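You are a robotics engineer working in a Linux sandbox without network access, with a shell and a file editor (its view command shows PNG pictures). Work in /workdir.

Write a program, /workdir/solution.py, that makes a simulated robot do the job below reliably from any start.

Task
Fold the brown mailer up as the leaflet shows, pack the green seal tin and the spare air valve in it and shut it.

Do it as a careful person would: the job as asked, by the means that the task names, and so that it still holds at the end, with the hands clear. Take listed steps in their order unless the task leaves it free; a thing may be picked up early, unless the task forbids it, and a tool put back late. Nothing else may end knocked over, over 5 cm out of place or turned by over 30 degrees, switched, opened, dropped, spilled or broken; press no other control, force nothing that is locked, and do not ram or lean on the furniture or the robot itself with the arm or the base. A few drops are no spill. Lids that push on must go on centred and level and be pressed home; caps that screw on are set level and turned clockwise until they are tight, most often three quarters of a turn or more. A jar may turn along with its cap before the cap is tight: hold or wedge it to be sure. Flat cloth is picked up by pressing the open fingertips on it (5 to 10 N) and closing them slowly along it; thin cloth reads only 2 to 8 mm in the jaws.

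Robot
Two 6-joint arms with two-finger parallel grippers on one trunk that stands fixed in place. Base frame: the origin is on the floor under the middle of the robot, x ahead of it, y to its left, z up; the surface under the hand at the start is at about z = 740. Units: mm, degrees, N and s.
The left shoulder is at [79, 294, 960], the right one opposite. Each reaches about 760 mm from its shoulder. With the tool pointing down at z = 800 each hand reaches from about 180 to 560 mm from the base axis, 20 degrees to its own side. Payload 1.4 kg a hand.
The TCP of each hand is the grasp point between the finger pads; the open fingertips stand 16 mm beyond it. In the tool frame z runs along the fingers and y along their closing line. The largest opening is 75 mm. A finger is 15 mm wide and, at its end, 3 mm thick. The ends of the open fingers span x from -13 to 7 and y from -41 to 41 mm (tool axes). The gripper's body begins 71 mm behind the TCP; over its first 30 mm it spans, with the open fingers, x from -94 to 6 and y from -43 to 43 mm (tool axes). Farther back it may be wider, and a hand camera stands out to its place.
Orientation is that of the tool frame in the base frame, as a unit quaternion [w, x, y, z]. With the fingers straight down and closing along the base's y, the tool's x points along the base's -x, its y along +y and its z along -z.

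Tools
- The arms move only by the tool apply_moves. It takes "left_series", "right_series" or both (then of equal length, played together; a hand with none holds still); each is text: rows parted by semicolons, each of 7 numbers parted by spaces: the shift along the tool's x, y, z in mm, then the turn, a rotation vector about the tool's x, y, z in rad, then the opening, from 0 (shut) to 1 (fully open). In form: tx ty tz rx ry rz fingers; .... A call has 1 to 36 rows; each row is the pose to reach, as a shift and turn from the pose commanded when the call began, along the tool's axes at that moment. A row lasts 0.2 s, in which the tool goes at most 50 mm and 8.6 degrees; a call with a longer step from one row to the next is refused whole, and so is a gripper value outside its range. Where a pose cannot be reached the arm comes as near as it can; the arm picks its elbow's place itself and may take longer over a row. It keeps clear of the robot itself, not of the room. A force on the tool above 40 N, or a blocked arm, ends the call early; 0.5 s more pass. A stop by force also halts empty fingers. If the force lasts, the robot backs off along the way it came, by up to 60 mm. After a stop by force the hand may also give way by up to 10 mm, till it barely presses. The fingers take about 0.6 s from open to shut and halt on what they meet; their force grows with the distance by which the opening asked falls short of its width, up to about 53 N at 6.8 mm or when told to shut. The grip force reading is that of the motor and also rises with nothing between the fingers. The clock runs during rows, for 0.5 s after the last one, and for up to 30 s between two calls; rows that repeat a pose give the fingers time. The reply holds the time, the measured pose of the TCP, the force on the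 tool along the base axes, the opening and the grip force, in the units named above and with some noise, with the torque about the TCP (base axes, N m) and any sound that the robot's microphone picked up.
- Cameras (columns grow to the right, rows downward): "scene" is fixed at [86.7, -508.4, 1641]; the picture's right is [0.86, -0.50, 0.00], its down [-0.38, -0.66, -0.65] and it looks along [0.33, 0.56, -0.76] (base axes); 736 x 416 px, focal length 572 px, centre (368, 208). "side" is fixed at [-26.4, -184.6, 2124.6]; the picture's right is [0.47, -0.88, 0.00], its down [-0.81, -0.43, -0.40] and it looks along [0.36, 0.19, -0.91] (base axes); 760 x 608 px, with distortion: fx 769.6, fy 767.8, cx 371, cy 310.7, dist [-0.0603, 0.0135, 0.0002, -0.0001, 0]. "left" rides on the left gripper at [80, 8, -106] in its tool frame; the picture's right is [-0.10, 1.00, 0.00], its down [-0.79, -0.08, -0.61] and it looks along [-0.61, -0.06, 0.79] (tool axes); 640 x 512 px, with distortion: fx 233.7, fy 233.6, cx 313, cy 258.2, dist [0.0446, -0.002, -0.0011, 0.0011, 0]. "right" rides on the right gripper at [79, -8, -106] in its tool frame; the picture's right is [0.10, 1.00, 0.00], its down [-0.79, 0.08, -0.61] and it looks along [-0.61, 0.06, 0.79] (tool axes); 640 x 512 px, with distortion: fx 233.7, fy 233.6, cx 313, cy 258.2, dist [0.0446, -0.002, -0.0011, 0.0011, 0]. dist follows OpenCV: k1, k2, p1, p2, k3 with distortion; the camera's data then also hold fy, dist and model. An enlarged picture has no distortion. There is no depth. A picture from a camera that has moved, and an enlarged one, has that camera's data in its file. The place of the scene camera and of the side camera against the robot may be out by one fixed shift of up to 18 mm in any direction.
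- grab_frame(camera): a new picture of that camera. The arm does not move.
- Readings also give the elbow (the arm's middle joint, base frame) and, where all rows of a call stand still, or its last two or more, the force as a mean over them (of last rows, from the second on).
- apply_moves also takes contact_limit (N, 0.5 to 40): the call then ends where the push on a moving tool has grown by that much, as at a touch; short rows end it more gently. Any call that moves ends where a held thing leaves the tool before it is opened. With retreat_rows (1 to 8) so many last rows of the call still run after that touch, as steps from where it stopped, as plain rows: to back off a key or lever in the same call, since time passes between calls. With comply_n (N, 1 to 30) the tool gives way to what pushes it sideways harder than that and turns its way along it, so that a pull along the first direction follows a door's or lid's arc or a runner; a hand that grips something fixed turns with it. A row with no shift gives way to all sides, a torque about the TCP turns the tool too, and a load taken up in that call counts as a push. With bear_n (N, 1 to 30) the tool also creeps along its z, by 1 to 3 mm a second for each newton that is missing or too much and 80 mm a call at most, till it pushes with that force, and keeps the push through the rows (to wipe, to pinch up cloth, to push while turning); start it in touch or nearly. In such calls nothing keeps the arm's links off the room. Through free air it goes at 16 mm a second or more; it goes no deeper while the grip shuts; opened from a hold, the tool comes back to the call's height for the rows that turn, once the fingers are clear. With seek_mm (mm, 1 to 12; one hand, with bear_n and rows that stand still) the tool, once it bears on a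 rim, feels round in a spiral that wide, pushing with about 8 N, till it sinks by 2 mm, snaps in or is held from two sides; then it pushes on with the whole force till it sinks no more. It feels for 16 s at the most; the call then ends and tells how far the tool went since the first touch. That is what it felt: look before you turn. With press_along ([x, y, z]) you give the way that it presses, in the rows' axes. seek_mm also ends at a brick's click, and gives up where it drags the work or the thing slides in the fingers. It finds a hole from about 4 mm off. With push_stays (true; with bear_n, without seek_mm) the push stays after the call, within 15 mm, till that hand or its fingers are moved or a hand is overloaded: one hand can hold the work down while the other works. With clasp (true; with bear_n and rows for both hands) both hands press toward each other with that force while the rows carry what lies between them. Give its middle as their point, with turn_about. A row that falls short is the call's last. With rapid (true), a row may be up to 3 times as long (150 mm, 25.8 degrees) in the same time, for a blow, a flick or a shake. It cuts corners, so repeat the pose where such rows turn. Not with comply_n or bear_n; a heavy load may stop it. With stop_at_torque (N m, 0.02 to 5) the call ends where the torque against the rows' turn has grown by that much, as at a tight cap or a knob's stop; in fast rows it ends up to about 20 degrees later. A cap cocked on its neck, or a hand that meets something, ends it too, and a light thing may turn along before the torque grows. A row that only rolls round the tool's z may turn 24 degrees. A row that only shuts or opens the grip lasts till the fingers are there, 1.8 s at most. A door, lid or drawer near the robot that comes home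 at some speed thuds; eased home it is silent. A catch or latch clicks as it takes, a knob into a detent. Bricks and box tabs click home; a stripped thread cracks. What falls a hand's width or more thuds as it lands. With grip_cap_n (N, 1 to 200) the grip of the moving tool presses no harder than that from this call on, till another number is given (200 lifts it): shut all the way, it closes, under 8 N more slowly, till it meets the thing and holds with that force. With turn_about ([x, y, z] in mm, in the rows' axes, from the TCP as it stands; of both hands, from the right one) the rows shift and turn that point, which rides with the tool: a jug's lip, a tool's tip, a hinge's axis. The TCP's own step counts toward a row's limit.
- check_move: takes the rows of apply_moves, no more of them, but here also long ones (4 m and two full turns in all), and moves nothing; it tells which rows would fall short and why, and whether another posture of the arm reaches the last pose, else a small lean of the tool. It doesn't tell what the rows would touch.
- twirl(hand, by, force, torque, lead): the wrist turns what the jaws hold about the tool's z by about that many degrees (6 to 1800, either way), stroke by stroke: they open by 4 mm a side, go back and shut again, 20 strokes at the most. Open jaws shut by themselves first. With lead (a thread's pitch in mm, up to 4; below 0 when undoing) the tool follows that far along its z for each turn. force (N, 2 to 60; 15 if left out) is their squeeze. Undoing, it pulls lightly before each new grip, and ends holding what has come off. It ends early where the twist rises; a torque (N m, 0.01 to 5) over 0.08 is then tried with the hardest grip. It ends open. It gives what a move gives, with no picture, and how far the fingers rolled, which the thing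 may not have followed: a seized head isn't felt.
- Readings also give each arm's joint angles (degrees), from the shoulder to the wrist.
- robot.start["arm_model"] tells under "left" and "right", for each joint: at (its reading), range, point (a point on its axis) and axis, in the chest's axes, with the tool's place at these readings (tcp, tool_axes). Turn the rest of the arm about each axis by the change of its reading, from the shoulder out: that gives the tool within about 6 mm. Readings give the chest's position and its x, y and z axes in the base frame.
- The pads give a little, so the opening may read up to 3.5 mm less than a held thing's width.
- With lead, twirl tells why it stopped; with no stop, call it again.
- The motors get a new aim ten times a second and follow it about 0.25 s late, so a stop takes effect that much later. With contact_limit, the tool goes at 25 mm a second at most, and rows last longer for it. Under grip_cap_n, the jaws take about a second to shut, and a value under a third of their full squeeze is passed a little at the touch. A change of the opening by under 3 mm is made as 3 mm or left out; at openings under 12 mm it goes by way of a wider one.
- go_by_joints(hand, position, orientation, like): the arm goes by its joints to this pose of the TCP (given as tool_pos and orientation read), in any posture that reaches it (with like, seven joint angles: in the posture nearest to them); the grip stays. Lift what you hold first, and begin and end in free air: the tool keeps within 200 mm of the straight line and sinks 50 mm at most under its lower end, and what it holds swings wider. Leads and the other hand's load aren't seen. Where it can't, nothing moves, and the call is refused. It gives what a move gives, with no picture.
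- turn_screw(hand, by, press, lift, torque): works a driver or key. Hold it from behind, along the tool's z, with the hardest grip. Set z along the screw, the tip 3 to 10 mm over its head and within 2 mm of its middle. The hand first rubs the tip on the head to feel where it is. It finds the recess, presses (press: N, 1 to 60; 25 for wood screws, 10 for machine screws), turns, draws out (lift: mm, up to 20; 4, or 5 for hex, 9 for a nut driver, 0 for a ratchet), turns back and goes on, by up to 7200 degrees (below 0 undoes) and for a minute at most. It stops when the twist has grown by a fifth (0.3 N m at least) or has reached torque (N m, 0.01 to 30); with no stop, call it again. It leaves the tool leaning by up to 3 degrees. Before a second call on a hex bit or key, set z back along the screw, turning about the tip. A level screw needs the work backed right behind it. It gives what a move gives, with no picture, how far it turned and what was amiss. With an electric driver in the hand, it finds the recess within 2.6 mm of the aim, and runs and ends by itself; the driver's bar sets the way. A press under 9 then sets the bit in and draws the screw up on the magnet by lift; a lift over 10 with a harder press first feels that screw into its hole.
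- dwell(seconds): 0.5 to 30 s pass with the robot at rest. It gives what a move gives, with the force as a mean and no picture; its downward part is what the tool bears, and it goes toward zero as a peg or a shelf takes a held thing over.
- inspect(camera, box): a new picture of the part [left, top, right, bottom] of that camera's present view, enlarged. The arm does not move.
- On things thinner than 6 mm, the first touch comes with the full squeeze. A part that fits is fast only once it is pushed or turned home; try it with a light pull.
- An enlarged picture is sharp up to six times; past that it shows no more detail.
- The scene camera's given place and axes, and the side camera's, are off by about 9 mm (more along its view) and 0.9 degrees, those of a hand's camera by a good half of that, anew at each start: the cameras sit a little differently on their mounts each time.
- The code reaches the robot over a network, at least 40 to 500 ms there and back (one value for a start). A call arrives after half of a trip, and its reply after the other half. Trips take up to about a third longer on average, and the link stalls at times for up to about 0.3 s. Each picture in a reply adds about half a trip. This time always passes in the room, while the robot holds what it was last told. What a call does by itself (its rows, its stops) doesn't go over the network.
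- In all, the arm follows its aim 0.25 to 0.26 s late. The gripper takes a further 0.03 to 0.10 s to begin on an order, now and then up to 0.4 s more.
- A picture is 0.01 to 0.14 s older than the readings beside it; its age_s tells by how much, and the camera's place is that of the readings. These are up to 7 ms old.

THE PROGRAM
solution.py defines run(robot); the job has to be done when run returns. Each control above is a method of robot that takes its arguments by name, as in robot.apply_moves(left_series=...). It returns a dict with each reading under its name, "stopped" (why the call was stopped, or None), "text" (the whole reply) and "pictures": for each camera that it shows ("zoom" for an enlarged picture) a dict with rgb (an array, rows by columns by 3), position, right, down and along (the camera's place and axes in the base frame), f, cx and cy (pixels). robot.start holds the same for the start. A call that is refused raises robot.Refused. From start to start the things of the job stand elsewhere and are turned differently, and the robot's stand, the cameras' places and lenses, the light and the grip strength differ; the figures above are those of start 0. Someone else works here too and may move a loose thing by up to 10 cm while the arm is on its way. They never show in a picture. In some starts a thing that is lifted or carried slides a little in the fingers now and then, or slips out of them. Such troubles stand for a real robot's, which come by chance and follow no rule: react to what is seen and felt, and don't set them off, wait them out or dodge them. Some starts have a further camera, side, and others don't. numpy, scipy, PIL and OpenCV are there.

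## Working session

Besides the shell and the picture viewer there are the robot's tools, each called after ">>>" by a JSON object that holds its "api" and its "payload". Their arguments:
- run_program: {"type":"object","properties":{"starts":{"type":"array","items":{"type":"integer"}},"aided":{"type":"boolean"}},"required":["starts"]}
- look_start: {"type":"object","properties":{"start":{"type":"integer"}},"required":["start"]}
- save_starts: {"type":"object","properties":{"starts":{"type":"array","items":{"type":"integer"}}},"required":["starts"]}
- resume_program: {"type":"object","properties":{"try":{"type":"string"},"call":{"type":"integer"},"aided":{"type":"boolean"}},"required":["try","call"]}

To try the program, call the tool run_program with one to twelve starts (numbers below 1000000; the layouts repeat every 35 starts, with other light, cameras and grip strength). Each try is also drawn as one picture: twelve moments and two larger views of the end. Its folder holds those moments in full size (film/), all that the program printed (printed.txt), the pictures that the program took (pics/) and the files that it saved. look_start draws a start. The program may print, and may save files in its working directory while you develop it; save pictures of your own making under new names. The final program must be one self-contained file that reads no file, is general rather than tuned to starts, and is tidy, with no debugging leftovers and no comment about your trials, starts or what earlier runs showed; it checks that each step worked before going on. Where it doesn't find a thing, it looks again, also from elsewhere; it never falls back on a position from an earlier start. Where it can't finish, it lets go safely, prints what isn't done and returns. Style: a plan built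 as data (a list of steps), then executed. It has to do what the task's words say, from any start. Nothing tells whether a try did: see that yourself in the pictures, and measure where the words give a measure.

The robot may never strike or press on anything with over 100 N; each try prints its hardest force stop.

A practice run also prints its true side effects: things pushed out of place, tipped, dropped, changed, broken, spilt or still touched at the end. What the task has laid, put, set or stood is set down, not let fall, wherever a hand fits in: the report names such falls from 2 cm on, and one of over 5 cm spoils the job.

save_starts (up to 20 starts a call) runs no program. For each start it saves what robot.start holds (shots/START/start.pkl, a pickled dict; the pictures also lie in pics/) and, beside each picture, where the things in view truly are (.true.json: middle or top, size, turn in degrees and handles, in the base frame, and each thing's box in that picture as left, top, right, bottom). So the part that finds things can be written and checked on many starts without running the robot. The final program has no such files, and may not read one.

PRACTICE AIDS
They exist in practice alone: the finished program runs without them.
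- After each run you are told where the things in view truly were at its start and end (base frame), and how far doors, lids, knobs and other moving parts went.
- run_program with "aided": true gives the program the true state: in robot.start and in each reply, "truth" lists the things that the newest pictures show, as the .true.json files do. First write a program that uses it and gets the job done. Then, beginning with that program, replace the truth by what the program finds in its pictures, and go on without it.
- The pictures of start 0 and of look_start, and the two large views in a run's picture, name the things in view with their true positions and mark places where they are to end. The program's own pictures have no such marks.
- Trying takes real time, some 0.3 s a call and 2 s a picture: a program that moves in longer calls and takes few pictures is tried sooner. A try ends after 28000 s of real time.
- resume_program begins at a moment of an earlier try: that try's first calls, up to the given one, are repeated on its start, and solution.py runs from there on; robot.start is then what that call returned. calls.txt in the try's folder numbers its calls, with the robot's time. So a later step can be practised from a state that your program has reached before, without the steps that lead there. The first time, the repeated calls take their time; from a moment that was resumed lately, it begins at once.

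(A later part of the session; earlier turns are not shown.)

```bash
cd /workdir && cat lib/f_poses.py lib/g_room.py lib/i_plan.py lib/dev.py mk.py
```

```text
# ---------------------------------------------------------------- poses of the hands
# Those that take a hand are written for the right one and mirrored for the left.

X_AXIS = vec(1, 0, 0)
PACKING_LEAN = 26


def pointing(point, camera, lean, gap=None, push=(0, 0, 0)):
    """Fingers down, leaning toward the camera, which stands at this heading from them."""
    side = level(camera)
    return Pose(point, frame(-side * sin(lean) - UP * cos(lean), side), gap, push=push)


def lookout(hand, m):
    """Open fingers that point at the mailer from the hand's own side."""
    s, (x, y) = SIDE[hand], np.clip(m.place[:2], (410, -240), (460, 60))
    return Pose(vec(x - 95, y - 170 * s, TABLE + 150), frame((0.35, 0.55 * s, -0.75), (-0.5, -0.8 * s, 0)), 75)


def calibration_tour(hand, x, y):
    s = -SIDE[hand]
    for ahead, aside, height, yaw, inward, forward in (
            (0, 20, 110, 0, 0, 0), (0, 40, 50, -45, 0, 0), (-20, 40, 50, 0, 35, 0), (0, 20, 50, 90, 30, 0),
            (0, 40, 50, 60, 0, 0), (20, 40, 50, 0, -5, 35), (-60, 70, 50, 20, -15, -5), (-30, 90, 60, -10, 50, 10)):
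        axes = about(X_AXIS, -s * inward) @ about((0, 1, 0), -forward) @ about(UP, -s * yaw) @ np.diag([-1.0, 1, -1])
        yield Pose(vec(np.clip(x, 350, 410) + ahead, s * (aside + max(s * y, -20)), TABLE + height), axes, 75)


def back_pin(m, height, press=0, y=92, lean=52):
    """A shut fingertip that pins the back wall to the table."""
    return m.tool(RIGHT, (15, y, height), (-0.25, -sin(lean), -cos(lean)), X_AXIS, 0, (0, -press / 8, -press), vec(-1, 3, 16))


def lifter(m, y, height, pitch=-3, inward=0, press=0, lean=0, gap=0):
    """A fingertip at the blank's front edge: of shut jaws the inner one's back, of open jaws the outer one's pad."""
    along = (-sin(lean), sin(pitch) * cos(lean), -cos(pitch) * cos(lean))
    return m.tool(RIGHT, (25, y, height), along, X_AXIS, gap, (0, inward, -press), vec(-1, gap / 2 or -3, 16))


def lifter_on_arc(m, angle, radius=164.3, pitch=-3, radial=0, along=0, lean=0, floor=-2, gap=0):
    """The same fingertip on its way round the back crease."""
    return lifter(m, BACK_CREASE[1] - radius * cos(angle), floor + radius * sin(angle), pitch,
                  radial * cos(angle) + along * sin(angle), radial * sin(angle) - along * cos(angle), lean, gap)


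def front_grip(m, hand, angle, gap=None, press=0, up=33, tipped=0):
    """Jaws on the front wall, which stands at this angle to the table."""
    x, lean = 40, 24
    rise = vec(0, -cos(angle), sin(angle))
    foot = BACK_CREASE + vec(x, -103 * cos(tipped), 103 * sin(tipped))
    return m.tool(hand, foot + up * rise, -rise * cos(lean) - X_AXIS * sin(lean), X_AXIS, gap, (0, 0, -press))


def leaning(m, hand, point, outward, forward, camera, gap=0, push=(0, 0, 0)):
    along = (-np.tan(np.radians(outward)), np.tan(np.radians(forward)), -1)
    return m.tool(hand, point, along, level(camera), gap, push)


def ear_pusher(m, hand, end, angle, forward, camera, radius, height, force=0):
    """A shut fingertip behind the front (end -1) or back (end 1) ear, folded so far."""
    point = (90 + radius * cos(angle) + 8 * sin(angle), end * (51.5 - radius * sin(angle) + 8 * cos(angle)), height)
    return leaning(m, hand, point, 48, forward, camera, push=force * vec(-sin(angle), -end * cos(angle), 0))


def straddle(m, hand, x, height, outward=0, gap=0, push=(0, 0, 0), forward=30, y=-16):
    """Jaws across a side wall, placed by the inner fingertip."""
    pose = leaning(m, hand, (x, y, height), outward, forward, -90, gap, push)
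    across = pose.R[:, 1] * np.sign(pose.R[:, 1] @ m.axes[:, 0] * SIDE[hand])
    return pose.moved(across * gap / 2, push=pose.push)


def side_raiser(m, hand, angle, outward, gap, force=1.5):
    """The inner fingertip under the side flap, raised so far."""
    radius = np.interp(angle, (10, 50), (108, 92))
    x, height = 93.3 + radius * cos(angle) + 4 * sin(angle), 1.5 + radius * sin(angle) - 4 * cos(angle)
    return straddle(m, hand, x, height, outward, gap, force * vec(-sin(angle), 0, cos(angle)))


def side_roller(m, hand, angle, outward, gap, radius, force=3, press=0):
    """The inner fingertip on the inner wall, rolled so far over the outer one."""
    centre = vec(np.interp(angle, (0, 180), (93.3, 86.6)), np.interp(angle, (0, 90, 180), (63, 66, 63)))
    x, height = centre + radius * vec(-sin(angle), cos(angle)) + 2.5 * vec(cos(angle), sin(angle))
    return straddle(m, hand, x, height, outward, gap, -force * vec(cos(angle), 0, sin(angle)) - press * UP)


def side_grip(m, hand, height, gap=0, press=0, forward=32, y=-16):
    """Jaws centred on a standing side wall."""
    return straddle(m, hand, 90 - gap / 2, height, 0, gap, (0, 0, -press), forward, y)


def ear_grip(m, hand, y, height, gap=0, press=0, back=90, off=0):
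    """Jaws across the ears, drawn off by so much; they turn with the back wall, which stands at this angle."""
    pose = straddle(m, hand, 91 - gap / 2, height + off * cos(44), 0, gap, forward=44, y=y - off * sin(44))
    return pose.turned(m.point(BACK_CREASE), about(m.axes[:, 0], back - 90), gap, (0, 0, -press))


def packer(m, hand, x, y, height):
    """Jaws that carry a thing over or into the box."""
    return m.tool(hand, (x, y, height), (0, sin(PACKING_LEAN), -cos(PACKING_LEAN)), (0, -1, 0))


def lid_grip(m, hand, flap, up, x, lean, gap=None, press=0):
    """Jaws on the tuck flap, folded so far, over the upright lid; below the crease they hold the lid too."""
    rise = vec(0, -sin(flap), cos(flap))
    return m.tool(hand, LID_CREASE + vec(x, 0, 99.5) + up * rise, -rise * cos(lean) - X_AXIS * sin(lean), X_AXIS, gap, (0, 0, -press))


def wing_pusher(m, hand, angle, radius=32, behind=7, up=62, force=0):
    """A shut fingertip behind a wing of the upright lid, folded so far."""
    point = LID_CREASE + vec(82 + radius * cos(angle) + behind * sin(angle), behind * cos(angle) - radius * sin(angle), up)
    return m.tool(hand, point, (-sin(58), 0, -cos(58)), (0, -0.3, 1), 0, force * vec(-sin(angle), -cos(angle), 0))


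def roof_grip(m, hand, lid, flap, gap=None, above=0, press=0):
    """Upright jaws over the flap's crease, the front fingertip on the flap and the other on the lid."""
    tip = LID_CREASE + 99.5 * vec(0, -sin(lid), cos(lid)) + 38 * vec(0, -sin(lid + flap), cos(lid + flap))
    tip = tip + (2 + above) * vec(0, cos(lid + flap), sin(lid + flap))
    if gap is None:
        gap = ((LID_CREASE - tip) @ vec(0, cos(lid), sin(lid)) + BOARD / 2) / cos(lid)
    return m.tool(hand, tip + vec(5, gap / 2, 0), (-sin(32), 0, -cos(32)), X_AXIS, gap, (0, 0, -press), vec(6, 0, 16))


# ---------------------------------------------------------------- where to work

STAND_FRONT, STAND_TOP = 150, 930
HAND_BALLS = vec((80, 0, -122, 20), (-75, 40, -65, 25), (-75, -40, -65, 25), (-15, 40, -65, 22), (-15, -40, -65, 22), (0, 0, 5, 12))
WALLS_UP = {"front": 90, "back": 60}
BOXED = {"front": 90, "back": 90, **{f"{hand} {part}": 90 for hand in HANDS for part in ("front ear", "back ear", "outer", "top", "inner")}}


def blank_poses(m):
    return {LEFT: [lifter(m, -125, 0), lifter_on_arc(m, 12, 182, 18, gap=70), lifter_on_arc(m, 36, pitch=37, gap=70), lifter(m, -180, 150, 10), lifter_on_arc(m, 45, 105, 55, lean=15), lifter_on_arc(m, 133, 66, 12, lean=15)],
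            RIGHT: [back_pin(m, 3), back_pin(m, 130, y=150, lean=25), front_grip(m, RIGHT, 80, up=100, tipped=80), front_grip(m, RIGHT, 138)]}


def holding_poses(m, hand):
    return [front_grip(m, hand, 91), front_grip(m, hand, 78), ear_grip(m, RIGHT, 10, 19) if hand == RIGHT else side_grip(m, hand, 36)]


def side_poses(m, hand):
    return [leaning(m, hand, (170, 92, 22), 48, 10, -90), leaning(m, hand, (150, 48, 30), 48, 38, 5),
            ear_pusher(m, hand, -1, 0, 12, 0, 37, 36), ear_pusher(m, hand, -1, 140, 0, 0, 37, 36), ear_pusher(m, hand, 1, 145, 21, 9, 31, 28),
            straddle(m, hand, 250, 70, 52), straddle(m, hand, 240, 14, 52), side_raiser(m, hand, 88, 48, 40), side_grip(m, hand, 100, 30, y=-56)]


def wing_poses(m, hand):
    return [wing_pusher(m, hand, 0, 90, 20), wing_pusher(m, hand, 0), wing_pusher(m, hand, 160), lid_grip(m, hand, 0, -8, 55, 35),
            lid_grip(m, hand, 0, 50, 100, 45), packer(m, hand, 30, -30, 92), packer(m, hand, 30, -11, 11)]


# Name -> (the place wished for, the least distance from the table's edge, the mailer's shape, the hands' farthest poses).
STATIONS = {
    "blank": ((410, -45, 183), 85, {}, blank_poses),
    LEFT: ((415, -130, -89), 80, WALLS_UP, lambda m: {LEFT: side_poses(m, LEFT), RIGHT: holding_poses(m, RIGHT)}),
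    RIGHT: ((415, -5, -90), 80, WALLS_UP, lambda m: {RIGHT: side_poses(m, RIGHT) + [ear_grip(m, RIGHT, 19, 42, off=90, back=66)], LEFT: holding_poses(m, LEFT)}),
    "wings": ((415, -5, -89), 80, BOXED, lambda m: {hand: wing_poses(m, hand) for hand in HANDS}),
    "flap": ((435, -35, -108), 80, BOXED,
             lambda m: {RIGHT: [lid_grip(m, RIGHT, 80, 24, 30, 30), roof_grip(m, RIGHT, 0, 46, 44, above=25)]}),
}


class Room:
    """What the arms have to mind: the table's edge, the leaflet, the robot's stand and their own limits."""

    def __init__(self, arms, edge, corner, facing):
        self.arms, self.edge, self.corner = arms, edge, corner
        self.leaflet_axes = about(UP, facing) @ about((0, 1, 0), LEAFLET_LEAN)

    def leaflet_gap(self, points):
        depth, along, up = ((points - self.corner) @ self.leaflet_axes).T
        return np.linalg.norm([np.minimum(depth, 0), np.minimum(along, 0), np.maximum(up - LEAFLET_HEIGHT, 0)], axis=0) - np.maximum(
            np.minimum(depth, along), 0)

    def clearance(self, hand, pose):
        """Millimetres that the hand and wrist have to spare at this pose; a degree in a joint counts for 2.5."""
        arm = self.arms[hand]
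        q = arm.solve(pose.p, pose.R)
        (_, _, forearm, wrist), _ = arm.chain(q)
        housing = wrist - 60 * (level(q[0]) * cos(q[1:4].sum()) - UP * sin(q[1:4].sum()))
        balls = np.r_[pose.p + HAND_BALLS[:, :3] @ pose.R.T, [wrist, housing, forearm]]
        radii = np.r_[HAND_BALLS[:, 3], 30, 35, 42]
        stand = np.maximum(balls[:, 0] - STAND_FRONT, balls[:, 2] - STAND_TOP) + 10
        joints = 2.5 * min((q - JOINT_LOW).min(), (JOINT_HIGH - q).min())
        stretch = 2 * (UPPER_ARM + FOREARM) * (1 - cos((q[2] - ELBOW_BEND) / 2))
        return min(joints, stretch, (np.minimum(self.leaflet_gap(balls), stand) - radii).min())

    def spare(self, name, place):
        """The clearances of the mailer and the hands when it stands here for the work of this station."""
        _, inset, angles, poses = STATIONS[name]
        m = Mailer(place, angles)
        hands = [self.clearance(hand, pose) for hand, each in poses(m).items() for pose in each]
        return vec(*hands, self.leaflet_gap(m.outline()[0]).min() + 10, 40 + 2 * (place[0] - self.edge - inset))

    def station(self, name):
        """The place nearest to the wished one that leaves enough to spare."""
        wish = vec(*STATIONS[name][0])

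        def shortfalls(place):
            return np.r_[np.maximum(40 - self.spare(name, place), 0), (place - wish) * (0.15, 0.08, 0.5)]

        starts = [wish + (x, y, yaw) for x in (0, -45) for y in (0, -110, 45) for yaw in (0, 6)]
        start = min(starts, key=lambda place: np.linalg.norm(shortfalls(place)))
        return least_squares(shortfalls, start, x_scale=(20, 20, 4), max_nfev=12).x


# ---------------------------------------------------------------- the plan

@dataclass
class Step:
    name: str
    action: object
    arguments: tuple = ()
    tries: int = 3


PLAN = [
    Step("find the blank and calibrate", Job.survey),
    Step("make room: the valve", Job.clear, (VALVE,), 5),
    Step("make room: the tin", Job.clear, (TIN,), 5),
    Step("turn the blank", Job.turn_blank),
    Step("raise the back wall", Job.raise_back),
    Step("raise the front wall", Job.raise_front),
    Step("fold the left ears in", Job.fold_ears, (LEFT,)),
    Step("fold the right ears in", Job.fold_ears, (RIGHT,)),
    Step("hold both walls upright", Job.square_walls, (RIGHT,), 1),
    Step("roll the left side in", Job.lock_side, (LEFT,), 1),
    Step("lock the left side", Job.finish_side, (LEFT,), 1),
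    Step("roll the right side in", Job.lock_side, (RIGHT,), 1),
    Step("lock the right side", Job.finish_side, (RIGHT,), 1),
    Step("pack the valve", Job.pack, (VALVE, 33), 5),
    Step("pack the tin", Job.pack, (TIN, 25), 5),
    Step("fold the right wing", Job.fold_wing, (RIGHT,)),
    Step("fold the left wing", Job.fold_wing, (LEFT,)),
    Step("fold the tuck flap", Job.fold_flap, (RIGHT,)),
    Step("tuck the flap in", Job.tuck_flap, (RIGHT,)),
    Step("press the lid home", Job.press_lid, (RIGHT,)),
]


def carry_out(step, job, refusal):
    for _ in range(step.tries):
        try:
            step.action(job, *step.arguments)
            return True
        except (Failed, refusal) as trouble:
            print(f"{step.name}: {trouble}")
        try:
            job.let_go()
        except (Failed, refusal) as trouble:
            print(f"letting go: {trouble}")
    return False


def run(robot):
    job = Job(robot)
    for number, step in enumerate(PLAN):
        if not carry_out(step, job, robot.Refused):
            print("Not done:", "; ".join(rest.name for rest in PLAN[number:]))
            return
    print("The mailer is folded, packed and shut.")


# ---------------------------------------------------------------- development only
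import pickle, base64, inspect, time, traceback
np.set_printoptions(precision=1, suppress=True, linewidth=200)
TN = {'front wall': 'front', 'back wall': 'back', 'tuck flap': 'flap', 'green seal tin': 'tin', 'spare air valve': 'valve'}
def short(n):
    n = n.replace('brown mailer ', '')
    return TN.get(n, n.replace(' wall top', ' top').replace(' lid wing', ' wing').replace(' wall', ''))
def abbr(n): return ''.join(w[0] for w in n.split()).upper() if ' ' in n else n
class Spy:
    """wraps the robot: counts calls, keeps the truth, says when rows fall short"""
    def __init__(s, robot, calls=0):
        s.r = robot; s.start = robot.start; s.Refused = robot.Refused; s.truth = {}; s.when = {}; s.calls = calls; s.grabs = 0; s.clock = 0; s.keep(robot.start)
    def keep(s, r):
        for t in r.get('truth') or []: s.truth[short(t['name'])] = t; s.when[short(t['name'])] = s.calls
        s.clock = r.get('clock', s.clock)
        return r
    def __getattr__(s, name):
        def call(**kw):
            s.calls += 1; s.grabs += name == 'grab_frame'
            r = s.keep(getattr(s.r, name)(**kw))
            if r.get('stopped'): log('   STOP', caller(), r['stopped'][:110])
            if name == 'apply_moves' and 'short' in r['text']: log('   SHORT', caller(), [l for l in r['text'].split('\n') if 'short' in l][0][:160])
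            for l in r.get('text', '').split('\n'):
                if 'heard' in l.lower(): log('   HEAR', caller(), l[:100])
            return r
        return call
    def fresh(s, n): return s.when.get(n, -99) >= s.calls - 2
    def angles(s): return {n: t['now'] for n, t in s.truth.items() if n in PANELS and s.fresh(n)}
    def place(s, tipped):
        if tipped:
            t = s.truth['back']; yaw = heading(t['axis']); return vec(*(vec(*t['pivot']) - 51.5 * level(yaw + 90))[:2], yaw)
        t = s.truth['brown mailer']; return vec(*t['centre'][:2], t['yaw'])
SPY = None; LOG = []; RECORDS = []
def log(*a):
    LOG.append(f'{SPY.calls:4d} {SPY.clock:4.0f} ' + ' '.join(str(x) for x in a)); open('log.txt', 'w').write('\n'.join(LOG) + '\n')
def caller():
    f = inspect.currentframe().f_back
    while f:
        if isinstance(f.f_locals.get('self'), Job) and f.f_code.co_name not in ('locate', 'watch'): return f'{f.f_code.co_name}:{f.f_lineno}'
        f = f.f_back
_rows = Body.rows
def rows_checked(self, paths, step, swing):
    rows = _rows(self, paths, step, swing)
    for h, row in rows.items():
        Q = np.array([q for q, *_ in row]); sl = np.minimum(Q - JOINT_LOW, JOINT_HIGH - Q)
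        if sl.min() < 0: log('   LIMIT', caller(), h, 'joint', sl.min(0).argmin() + 1, Q[sl.min(1).argmin()])
    return rows
Body.rows = rows_checked
_look = Eyes.look
def look_noted(self, hand):
    v = _look(self, hand); v.call, v.hand = SPY.grabs, hand; return v
Eyes.look = look_noted
_fit = fit_mailer
def fit_mailer(views, guess, loose, *more):
    rec = dict(where=caller(), views=[(v.call, v.hand, v.place, v.q) for v in views], guess=flat(guess), loose=loose, more=more, holder=JOB.holder)
    import copy; rec = copy.deepcopy(rec); RECORDS.append(rec); t0 = time.process_time()
    if SPY.truth: rec.update(place=SPY.place(guess.tipped), angles=SPY.angles(), tilt=SPY.truth['brown mailer']['tilt'], z=SPY.truth['brown mailer']['centre'][2])
    pickle.dump(RECORDS, open('locates.pkl', 'wb'))
    try: m = _fit(views, guess, loose, *more)
    except Failed as e:
        if not (SPY.truth and CRUTCH): raise
        log('   FITFAIL', e); m = Mailer(guess.place, guess.angles, guess.tipped); m.misfit = 9
    if not SPY.truth:
        log(' loc', rec['where'], m.place, ' '.join(f'{abbr(n)}={m.angles[n]:.0f}' for n in loose), f'mis {m.misfit:.2f}'); return m
    d = m.place - rec['place']; d[2] = wrap(d[2]); A = rec['angles']
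    bad = np.linalg.norm(d[:2]) > 14 or abs(d[2]) > 4 or any(abs(m.angles[n] - A[n]) > 8 for n in loose if n in A) or m.misfit > 0.12
    log(' loc', rec['where'], rec['place'].round().astype(int), 'err', d, ' '.join(f'{abbr(n)}={a:.0f}' + (f'({m.angles[n] - a:+.0f})' if n in loose or abs(m.angles[n] - a) > 8 else '') for n, a in A.items() if n in loose or abs(a) > 3),
        f'tilt {rec["tilt"]}' if rec['tilt'] > 2 and not guess.tipped else '', f'mis {m.misfit:.2f} {time.process_time() - t0:.1f}s', 'BAD' if bad else '')
    if CRUTCH:
        m.angles.update({n: a for n, a in A.items() if abs(m.angles[n] - a) > 8})
    return m
_find = Job.find
def find_noted(self, name):
    r = _find(self, name)
    if name in SPY.truth: t = SPY.truth[name]; log(' find', name, t['centre'][:2], 'err', r[0] - t['centre'][:2], f"{wrap(2 * (r[1] - t['yaw'])) / 2:.0f}" if name == VALVE else '')
    else: log(' find', name, r[0], round(r[1]))
    return r
Job.find = find_noted
def flat(o):
    if isinstance(o, (Job, Body, Arm, Eyes, Mailer, Pose, Room)): return ('obj', type(o).__name__, {k: flat(v) for k, v in o.__dict__.items() if k not in ('robot', 'move') and not (k == 'arms' and isinstance(o, Room)) and not (k == 'body' and isinstance(o, Eyes))})
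    if isinstance(o, dict): return {k: flat(v) for k, v in o.items() if k not in ('pictures', 'truth')}
    return o
def unflat(o):
    if isinstance(o, tuple) and len(o) == 3 and isinstance(o[0], str) and o[0] == 'obj':
        c = globals()[o[1]]; x = c.__new__(c); x.__dict__.update({k: unflat(v) for k, v in o[2].items()}); return x
    if isinstance(o, dict): return {k: unflat(v) for k, v in o.items()}
    return o
def checkpoint(name):
    pickle.dump((SPY.calls, flat(JOB)), open(f'ck_{name}.pkl', 'wb'))
def begin(robot):
    global SPY, JOB
    if STATE:
        calls, state = min((pickle.loads(base64.b64decode(s)) for s in STATE), key=lambda s: sum(np.abs(vec(*s[1][2]['body'][2]['reply'][h + '_tool_pos']) - robot.start[h + '_tool_pos']).sum() for h in HANDS) + abs(s[1][2]['body'][2]['reply']['clock'] - robot.start['clock'])); SPY = Spy(robot, calls); JOB = unflat(state)
        for o, fresh in ((JOB, Job(SPY)),):
            for k, v in fresh.__dict__.items(): o.__dict__.setdefault(k, v)
            for h in HANDS:
                for k, v in fresh.body.arms[h].__dict__.items(): o.body.arms[h].__dict__.setdefault(k, v)
            for k, v in fresh.body.__dict__.items(): o.body.__dict__.setdefault(k, v)
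        JOB.body.robot = SPY; JOB.eyes.body = JOB.body; JOB.move = JOB.body.move
        if JOB.room: JOB.room.arms = JOB.body.arms; JOB.stations = {n: JOB.room.station(n) for n in STATIONS}
    else:
        SPY = Spy(robot); JOB = Job(SPY)
    return JOB
TRACE = set()
_move = Body.move
def move_traced(self, paths, *a, **k):
    _move(self, paths, *a, **k); c = caller()
    if c and c.split(':')[0] in TRACE and inspect.currentframe().f_back.f_code.co_name != 'settle':
        if TRACE_PIC: SPY.grab_frame(camera=TRACE_PIC)
        st(c, *TRACE_NAMES)
Body.move = move_traced; TRACE_PIC = None; TRACE_NAMES = ()
_print = print
def print(*a):
    _print(*a); log('PRINT', *a)
def run(robot):
    job = begin(robot)
    for number, step in list(enumerate(PLAN))[FIRST:LAST]:
        checkpoint(number); log(f'== {number} {step.name}')
        try: ok = carry_out(step, job, robot.Refused)
        except Exception: print(traceback.format_exc()[-700:]); return
        if not ok: print('NOT DONE', number, step.name); return
        if number == 0: log(' miss', job.eyes.miss, 'room', job.room.edge, job.room.corner, heading(job.room.leaflet_axes[:, 1]) - 90, [p.round().astype(int).tolist() for p in job.stations.values()], 'blank', job.mailer.place, SPY.place(False) if SPY.truth else '', job.seen, [SPY.truth.get('leaflet', {}).get(k) for k in ('centre', 'yaw')])
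    checkpoint(min(LAST, len(PLAN))); print('DONE', f'{SPY.clock:.0f}s')
def st(tag, *names, pic=None):
    b, m = JOB.body, JOB.mailer
    if pic: SPY.grab_frame(camera=pic)
    F = lambda h: (vec(*b.reply[h + '_wrist_force']) @ m.axes).round().astype(int)
    log(f'   {tag}:', *[f"{h[0]} {m.local(b.pose(h).tip).round().astype(int)} F{F(h)} g{b.gap(h):.0f}" for h in HANDS], *[f"{abbr(n)}={SPY.truth[n]['now']:.0f}" for n in names if n in SPY.truth],
        *([m.local(vec(*SPY.truth['brown mailer']['centre'])).round(), f"{wrap(SPY.truth['brown mailer']['yaw'] - m.place[2]):.0f} tilt {SPY.truth['brown mailer']['tilt']}"] if pic else []))
SIDEN = lambda h: (h + ' outer', h + ' top', h + ' inner', h + ' front ear', h + ' back ear', 'front', 'back')
# usage: mk.py [final] [first=N last=N crutch=N ck=RUN,RUN name=CK extra=file]
import sys,base64,glob,pickle
o=dict(a.split('=') if '=' in a else (a,1) for a in sys.argv[1:])
src=''.join(open(f).read() for f in sorted(glob.glob('/workdir/lib/[a-z]_*.py')))
if 'final' not in o:
    src+=open('/workdir/lib/dev.py').read()
    first=o.get('first','0'); states=[]
    for ck in (o['ck'].split(',') if 'ck' in o else []):
        for f in sorted(glob.glob(f"/workdir/runs/{ck}/ck_{o.get('name',first)}.pkl") or glob.glob(f"/workdir/runs/{ck}_*/ck_{o.get('name',first)}.pkl")):
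            raw=open(f,'rb').read(); states.append(base64.b64encode(raw)); print('resume',f.split('/')[-2],'call',pickle.loads(raw)[0])
    src+=f"FIRST,LAST,CRUTCH={first},{o.get('last',99)},{o.get('crutch',0)}\nSTATE={states!r}\n"
    for f in (o['extra'].split(',') if 'extra' in o else []): src+=open(f).read()
open('/workdir/solution.py','w').write(src); compile(src,'solution.py','exec')
```

```bash
cd /workdir && sed -n 1,360p lib/h_job.py
```

```text
# ---------------------------------------------------------------- the steps
# Each starts with free hands or with the hold that the step before has left, and raises Failed if its check fails.

CARRIER = {TIN: LEFT, VALVE: RIGHT}
GRIP_WIDTH = {TIN: (47, 56), VALVE: (19, 36)}
FULL_GRIP = 200
HELD_FRONT = 86
# Rows of the flap's angle, the fingers' outward lean, their opening and, if given, their push.
SIDE_RAISING = (30, 52, 0), (50, 52, 10), (70, 50, 25), (88, 48, 40)
SIDE_ROLLING = (20, 46, 40, 33), (45, 42, 42, 33), (70, 40, 44, 31), (95, 42, 48, 28)
SIDE_SETTING = (115, 34, 45, 28), (135, 22, 36, 29, 2), (160, 8, 22, 31, 1)


class Job:
    def __init__(self, robot):
        self.body = Body(robot)
        self.eyes = Eyes(self.body)
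        self.move = self.body.move
        self.mailer = self.holder = self.room = None
        self.stations, self.seen, self.locked = {}, {}, []
        self.floor = 0.0

    # ---- looking

    def watch(self, *hands):
        """Brings these hands to where they overlook the mailer."""
        away = {hand: pose for hand in hands for pose in [lookout(hand, self.mailer)]
                if np.linalg.norm(pose.tip - self.body.pose(hand).tip) > 30 or self.body.gap(hand) < 70}
        if away:
            self.move(away, step=40, swing=True)

    def locate(self, *loose):
        """Corrects the mailer's place and creases from both hands' pictures."""
        self.follow()
        fitted = fit_mailer([self.eyes.look(hand) for hand in HANDS], self.mailer, loose)
        require(fitted.misfit < 0.12, "the mailer does not look as it should")
        self.mailer.place, self.mailer.angles = fitted.place, fitted.angles
        if self.holder:
            self.attach(self.holder[0])

    def find_blank(self):
        """Finds the flat blank wherever it lies, first from the lookouts, then with the scene camera too."""
        self.watch(*HANDS)
        views = [self.eyes.look(hand) for hand in HANDS]
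        for more in ([], ["scene"]):
            maps = [view.from_above(BOARD, 1.0 * view.card - view.table)[0] for view in views + [*map(self.eyes.grab, more)]]
            blank, share = match_blank(sum(maps), np.arange(0, 360, 4))
            if share > 0.9:
                self.mailer.place = blank.place
                return self.locate()
        raise Failed("the blank is not in view")

    def survey(self):
        """Finds table and blank, and calibrates both arms and their cameras on the blank."""
        body, eyes = self.body, self.eyes
        eyes.sightings = []
        for hand in HANDS:
            body.arms[hand].calibration = np.zeros(len(CALIBRATION_SPREAD))
            body.jump(hand, pointing(vec(320, -220 * SIDE[hand], TABLE + 200), 180, 5))
        self.move({hand: body.aimed(hand).moved(gap=75) for hand in HANDS}, hold=2)
        views = [eyes.look(hand) for hand in HANDS] + [eyes.grab("scene")]
        edge = find_table(views)
        evidence = sum(view.from_above(BOARD, 1.0 * view.card - view.table)[0] for view in views)
        self.mailer, share = match_blank(evidence, np.arange(0, 360, 4))
        require(share > 0.6, "the blank is not in view")
        self.watch(*HANDS)
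        for hand in HANDS:
            mounted = False
            for pose in calibration_tour(hand, *self.mailer.place[:2]):
                self.move({hand: pose}, step=40, swing=True, hold=1)
                view = eyes.look(hand)
                mounted = mounted or eyes.find_mount(hand, view)
                eyes.sight_blank(hand, view, self.mailer)
            self.watch(hand)
        for hand in HANDS:
            view = eyes.look(hand)
            eyes.sight_blank(hand, view, self.mailer)
            misses = [miss for miss, sighting in zip(eyes.miss, eyes.sightings) if sighting[0] == hand]
            require(sum(miss < 3 for miss in misses) >= max(6, len(misses) - 1), "the pictures of the blank disagree")
            views.append(view)
        for name in CARRIER:
            found = [each for each in (find_thing(view, name) for view in views) if each]
            self.seen[name] = min(found, key=lambda each: each[0])[1] if found else None
        self.plan_stations(edge)

    def plan_stations(self, edge):
        for y, height in ((240, 170), (330, 210)):
            self.move({LEFT: pointing(vec(365, y, TABLE + height), 180, 28, 75)}, step=40, swing=True)
            leaflet = find_leaflet(self.eyes.look(LEFT), edge)
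            if leaflet:
                self.room = Room(self.body.arms, edge, *leaflet)
                self.stations = {name: self.room.station(name) for name in STATIONS}
                return
        raise Failed("the leaflet is not in view")

    # ---- holding the mailer

    def attach(self, hand):
        pose = self.body.pose(hand)
        self.holder = hand, self.mailer.local(pose.tip), self.mailer.axes.T @ pose.R

    def follow(self):
        """Takes the mailer's place from the hand that holds it."""
        if self.holder:
            (hand, tip, axes), m = self.holder, self.mailer
            pose = self.body.pose(hand)
            m.place[2] = wrap(heading(pose.R[:, 1]) - heading(axes[:, 1]))
            m.place[:2] = (pose.tip - m.axes @ tip)[:2]

    def stands_at(self, station):
        off = self.mailer.place - self.stations[station]
        return np.linalg.norm(off[:2]) < 20 and abs(wrap(off[2])) < 5

    def carry(self, station, lift=20):
        """Sets the held mailer down where the next step can reach it, and leans on it a little."""
        self.follow()
        (hand, tip, axes), start = self.holder, self.mailer.place
        way = self.stations[station] - start
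        way[2] = wrap(way[2])

        def at(part, height, press=0):
            m = Mailer(start + part * way)
            return Pose(m.point(tip) + height * UP, m.axes @ axes, push=(0, 0, -press))

        parts = 0, 0.25, 0.5, 0.75, 1
        self.watch(OTHER[hand])
        self.move({hand: [at(part, lift) for part in parts] + [at(1, 10)],
                   OTHER[hand]: [lookout(OTHER[hand], Mailer(start + part * way)) for part in parts]}, step=20)
        self.move({hand: [at(1, 1), at(1, 1, 5)]}, step=4)
        require(self.body.gap(hand) > 1, "the mailer has slipped")
        self.locate()

    def bring(self, station):
        """Moves the box by its front wall, unless it stands well where it is."""
        self.watch(*HANDS)
        self.locate()
        if not self.stands_at(station) and self.room.spare(station, self.mailer.place).min() < 25:
            self.hold_front(RIGHT)
            self.carry(station, 10)
            self.release_front(88)
            self.watch(RIGHT)
            self.locate()

    def present(self, hand):
        """Has the other hand hold the box where this one can work on its own side."""
        if self.holder and not self.stands_at(hand):
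            self.carry(hand)
        (self.hold_side if OTHER[hand] in self.locked else self.hold_front)(OTHER[hand])
        if not self.stands_at(hand):
            self.carry(hand)

    def hold_front(self, hand):
        if self.holder and self.holder[0] == hand:
            return
        self.release_front()
        m = self.mailer
        self.watch(*HANDS)
        self.locate("back")
        angle = m.angles["front"]
        self.move({hand: front_grip(m, hand, angle, 50, up=100)}, step=35, swing=True)
        self.move({hand: front_grip(m, hand, angle, 50)}, step=15)
        self.body.settle(hand)
        self.move({hand: front_grip(m, hand, angle, 0)}, hold=2, grip_cap_n=FULL_GRIP)
        require(1 < self.body.gap(hand) < 5, "the front wall is not in the jaws")
        self.move({hand: front_grip(m, hand, HELD_FRONT, press=9)}, step=10)
        m.angles["front"] = HELD_FRONT
        self.attach(hand)
        self.locate()

    def release_front(self, angle=80):
        if self.holder:
            self.follow()
            (hand, _, _), m, self.holder = self.holder, self.mailer, None
            lean = about(m.axes[:, 0], m.angles["front"] - angle)
            pose = self.body.pose(hand).turned(m.point(FRONT_CREASE), lean)
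            m.angles["front"] = angle
            self.move({hand: pose}, step=10)
            self.move({hand: pose.moved(gap=36)}, hold=1)
            self.move({hand: [pose.moved(lean @ UP * 40), pose.moved(lean @ m.axes @ (30 * SIDE[hand], -25, 80))]}, step=25)

    def hold_side(self, hand, near=False):
        """Takes hold of a locked side wall."""
        if self.holder and self.holder[0] == hand:
            return
        m = self.mailer
        if not near:
            self.watch(*HANDS)
            self.locate()
            self.move({hand: side_grip(m, hand, 100, 30, y=-56)}, step=30, swing=True)
        self.move({hand: side_grip(m, hand, 36, 30)}, step=12, grip_cap_n=FULL_GRIP)
        self.body.settle(hand)
        self.move({hand: side_grip(m, hand, 36)}, hold=3, grip_cap_n=25)
        require(5 < self.body.gap(hand) < 14, "the side wall is not in the jaws")
        self.move({hand: side_grip(m, hand, 36, press=6)}, step=5)
        self.attach(hand)

    def release_side(self, hand):
        self.follow()
        self.holder, pose = None, self.body.pose(hand)
        self.move({hand: [pose, pose.moved(gap=30)]}, step=10, hold=2, grip_cap_n=FULL_GRIP)
        self.move({hand: pose.moved(self.mailer.axes @ (0, -42, 75))}, step=20)

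    def let_go(self):
        """Opens both hands and draws them back along their fingers."""
        self.follow()
        hands, self.holder = sorted(HANDS, key=lambda hand: self.body.arms[hand].push[2], reverse=True), None
        for hand in hands:
            self.body.resync(hand)
            pose = self.body.pose(hand)
            if pose.tip[2] < TABLE + 230:
                self.move({hand: pose.moved(gap=min(75, self.body.gap(hand) + 20))}, hold=2, grip_cap_n=FULL_GRIP)
                self.move({hand: pose.moved(25 * UP - 55 * pose.R[:, 2])}, step=15)

    # ---- the loose things

    def find(self, name):
        """Looks for a thing from above: where it was last seen, then all over its side of the table."""
        hand = CARRIER[name]
        spots = [(self.room.edge + x, -SIDE[hand] * y) for y in (330, 480, 150) for x in (130, 300)]
        for spot in ([] if self.seen[name] is None else [self.seen[name]]) + spots:
            for _ in range(3):
                toward = heading(self.body.arms[hand].shoulder[:2] - spot)
                poses = [pointing(vec(*spot, TABLE + 110) + level(toward) * (2 * lean - 30), toward, lean, 75)
                         for lean in (5, 10, 0, 15, -5, -10, *range(20, 75, 5))]
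                pose = max(poses, key=lambda each: min(self.room.clearance(hand, each), 30))
                self.move({hand: pose}, step=40, swing=True)
                found = find_thing(self.eyes.look(hand), name)
                if not found:
                    break
                close, spot = np.linalg.norm(found[1] - spot) < 50, found[1]
                if close:
                    self.seen[name] = spot
                    return found[1:]
        raise Failed(f"the {name} is not in view")

    def best_grasp(self, name, centre, yaw, leans):
        """The camera's heading and the lean with which the thing can be taken; None if it is out of reach."""
        def spare(grasp):
            return min(self.room.clearance(CARRIER[name], pointing(vec(*centre, TABLE + height), *grasp)) for height in (9, 70))

        cameras = np.arange(90, 271, 15) if name == TIN else (yaw, yaw + 180)
        grasp = max(((camera, lean) for camera in cameras for lean in leans),
                    key=lambda each: min(spare(each), 35) - abs(each[1] - PACKING_LEAN) / 10 - 2 * cos(each[0]))
        return grasp if spare(grasp) > 12 else None

    def pull_nearer(self, name, centre):
        hand = CARRIER[name]
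        way = self.body.arms[hand].shoulder[:2] - centre
        require(np.linalg.norm(way) > 450, f"the {name} is out of reach")
        toward, goal = heading(way), centre + 150 * unit(self.parking(name) - centre)

        def at(place, height, press=0):
            return pointing(vec(*place, TABLE + height), toward, 48, 0, (0, 0, -press))

        self.move({hand: at(centre, 60)}, step=30, swing=True)
        self.body.settle(hand)
        self.move({hand: [at(centre, 24), at(centre, 22, 5), at(goal, 22, 5), at(goal, 24), at(goal, 90)]}, step=10)
        self.seen[name] = goal

    def pick(self, name, leans):
        """Takes a thing off the table; gives the lean of the grasp."""
        hand = CARRIER[name]
        for _ in range(5):
            centre, yaw = self.find(name)
            grasp = self.best_grasp(name, centre, yaw, leans)
            if grasp is None:
                self.pull_nearer(name, centre)
                continue

            def at(height, gap=None):
                return pointing(vec(*centre, TABLE + height) + 6 * level(grasp[0]), *grasp, gap)

            self.move({hand: at(60, 75)}, step=30, swing=True, grip_cap_n=FULL_GRIP)
            self.body.settle(hand)
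            found = find_thing(self.eyes.look(hand), name)
            if found and np.linalg.norm(found[1] - centre) < 15 and (name == TIN or abs(sin(found[2] - yaw)) < 0.25):
                centre = found[1]
                self.move({hand: at(28)}, step=15)
                self.body.settle(hand)
                self.move({hand: at(8)}, step=8)
                self.move({hand: at(8, 0)}, hold=3, grip_cap_n=25)
                self.require_held(name)
                self.move({hand: at(40)}, step=15)
                return grasp[1]
        raise Failed(f"the {name} can't be taken")

    def require_held(self, name):
        low, high = GRIP_WIDTH[name]
        require(low < self.body.gap(CARRIER[name]) < high, f"the {name} is not in the jaws")

    def set_down(self, name, pose):
        """Lowers the held thing from a little above this pose till it stands, and opens."""
        hand = CARRIER[name]
        self.require_held(name)
        self.move({hand: [pose.moved(3 * UP), pose.moved(push=(0, 0, -1.5))]}, step=8, hold=1)
        self.move({hand: pose.moved(gap=self.body.gap(hand) + 9)}, hold=2, grip_cap_n=FULL_GRIP)

    def lane(self):
        """The limits to the right and left of what the mailer and the low hands sweep over."""
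        y = {name: place[1] for name, place in self.stations.items()}
        return (min(y[LEFT] - 270, y[RIGHT] - 380, y["blank"] - 340, self.pivot()[1] - BLANK_RADIUS - 50),
                max(y[RIGHT] + 270, y[LEFT] + 370))

    def in_the_way(self, place):
        """Whether the mailer would meet a thing here while it is slid, turned and folded."""
        m, (right, left) = self.mailer, self.lane()
        rim, way = m.outline()[0][:, :2], (self.pivot() - m.point(BLANK_MIDDLE))[:2]
        return right < place[1] < left or min(np.linalg.norm(rim + part * way - place, axis=1).min() for part in np.linspace(0, 1, 8)) < 50

    def parking(self, name, lean=PACKING_LEAN):
        """A free place beside the lane from which the thing can be packed."""
        hand = CARRIER[name]
        spots = [vec(max(self.room.edge + 70, x), self.lane()[hand == LEFT] - SIDE[hand] * y) for y in range(25, 200, 25) for x in (390, 355, 320)]

        def merit(spot):
            spare = min(self.room.clearance(hand, pointing(vec(*spot, TABLE + height), 180, each))
                        for height in (8, 60) for each in (lean, PACKING_LEAN))
            return min(spare, 35) - 100 * self.in_the_way(spot + (0, 15 * SIDE[hand]))

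        return max(spots, key=merit)

    def clear(self, name):
        """Puts a thing aside, unless it lies out of the way and within reach."""
        hand = CARRIER[name]
        centre, yaw = self.find(name)
        if self.in_the_way(centre) or self.best_grasp(name, centre, yaw, [PACKING_LEAN]) is None:
            lean = self.pick(name, range(-14, 50, 10))
            spot = self.parking(name, lean)
            pose = pointing(vec(*spot, TABLE + 8) + 6 * level(180), 180, lean)
            self.move({hand: pose.moved(32 * UP)}, step=20)
            self.set_down(name, pose)
            self.move({hand: pose.moved(70 * UP)}, step=20)
            self.seen[name] = spot
            require(not self.in_the_way(self.find(name)[0]), f"the {name} is still in the way")
        self.watch(hand)

    def pack(self, name, x):
        hand, m = CARRIER[name], self.mailer
        self.bring("wings")
        self.pick(name, [PACKING_LEAN])

        def at(y, height):
            return packer(m, hand, x, y, height)

        aside = 130 * unit((self.body.pose(hand).tip - at(-30, 0).tip) * (1, 1, 0))
        self.move({hand: [at(-30, 40).moved(1.15 * aside), at(-30, 90).moved(aside), at(-30, 92)]}, step=20)
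        self.require_held(name)
        self.locate()
        self.move({hand: at(-12, 88)}, step=10)
        self.body.settle(hand)
        self.set_down(name, at(-11, 11))
        self.move({hand: [at(-12, 50), at(-45, 120)]}, step=15)

    # ---- folding

    def pivot(self):
        """Where the blank's middle can lie while it turns clear of the leaflet."""
        middle = Mailer(self.stations["blank"]).point(BLANK_MIDDLE)
        while self.room.leaflet_gap(middle[None])[0] < BLANK_RADIUS + 15:
            middle[1] -= 10
```

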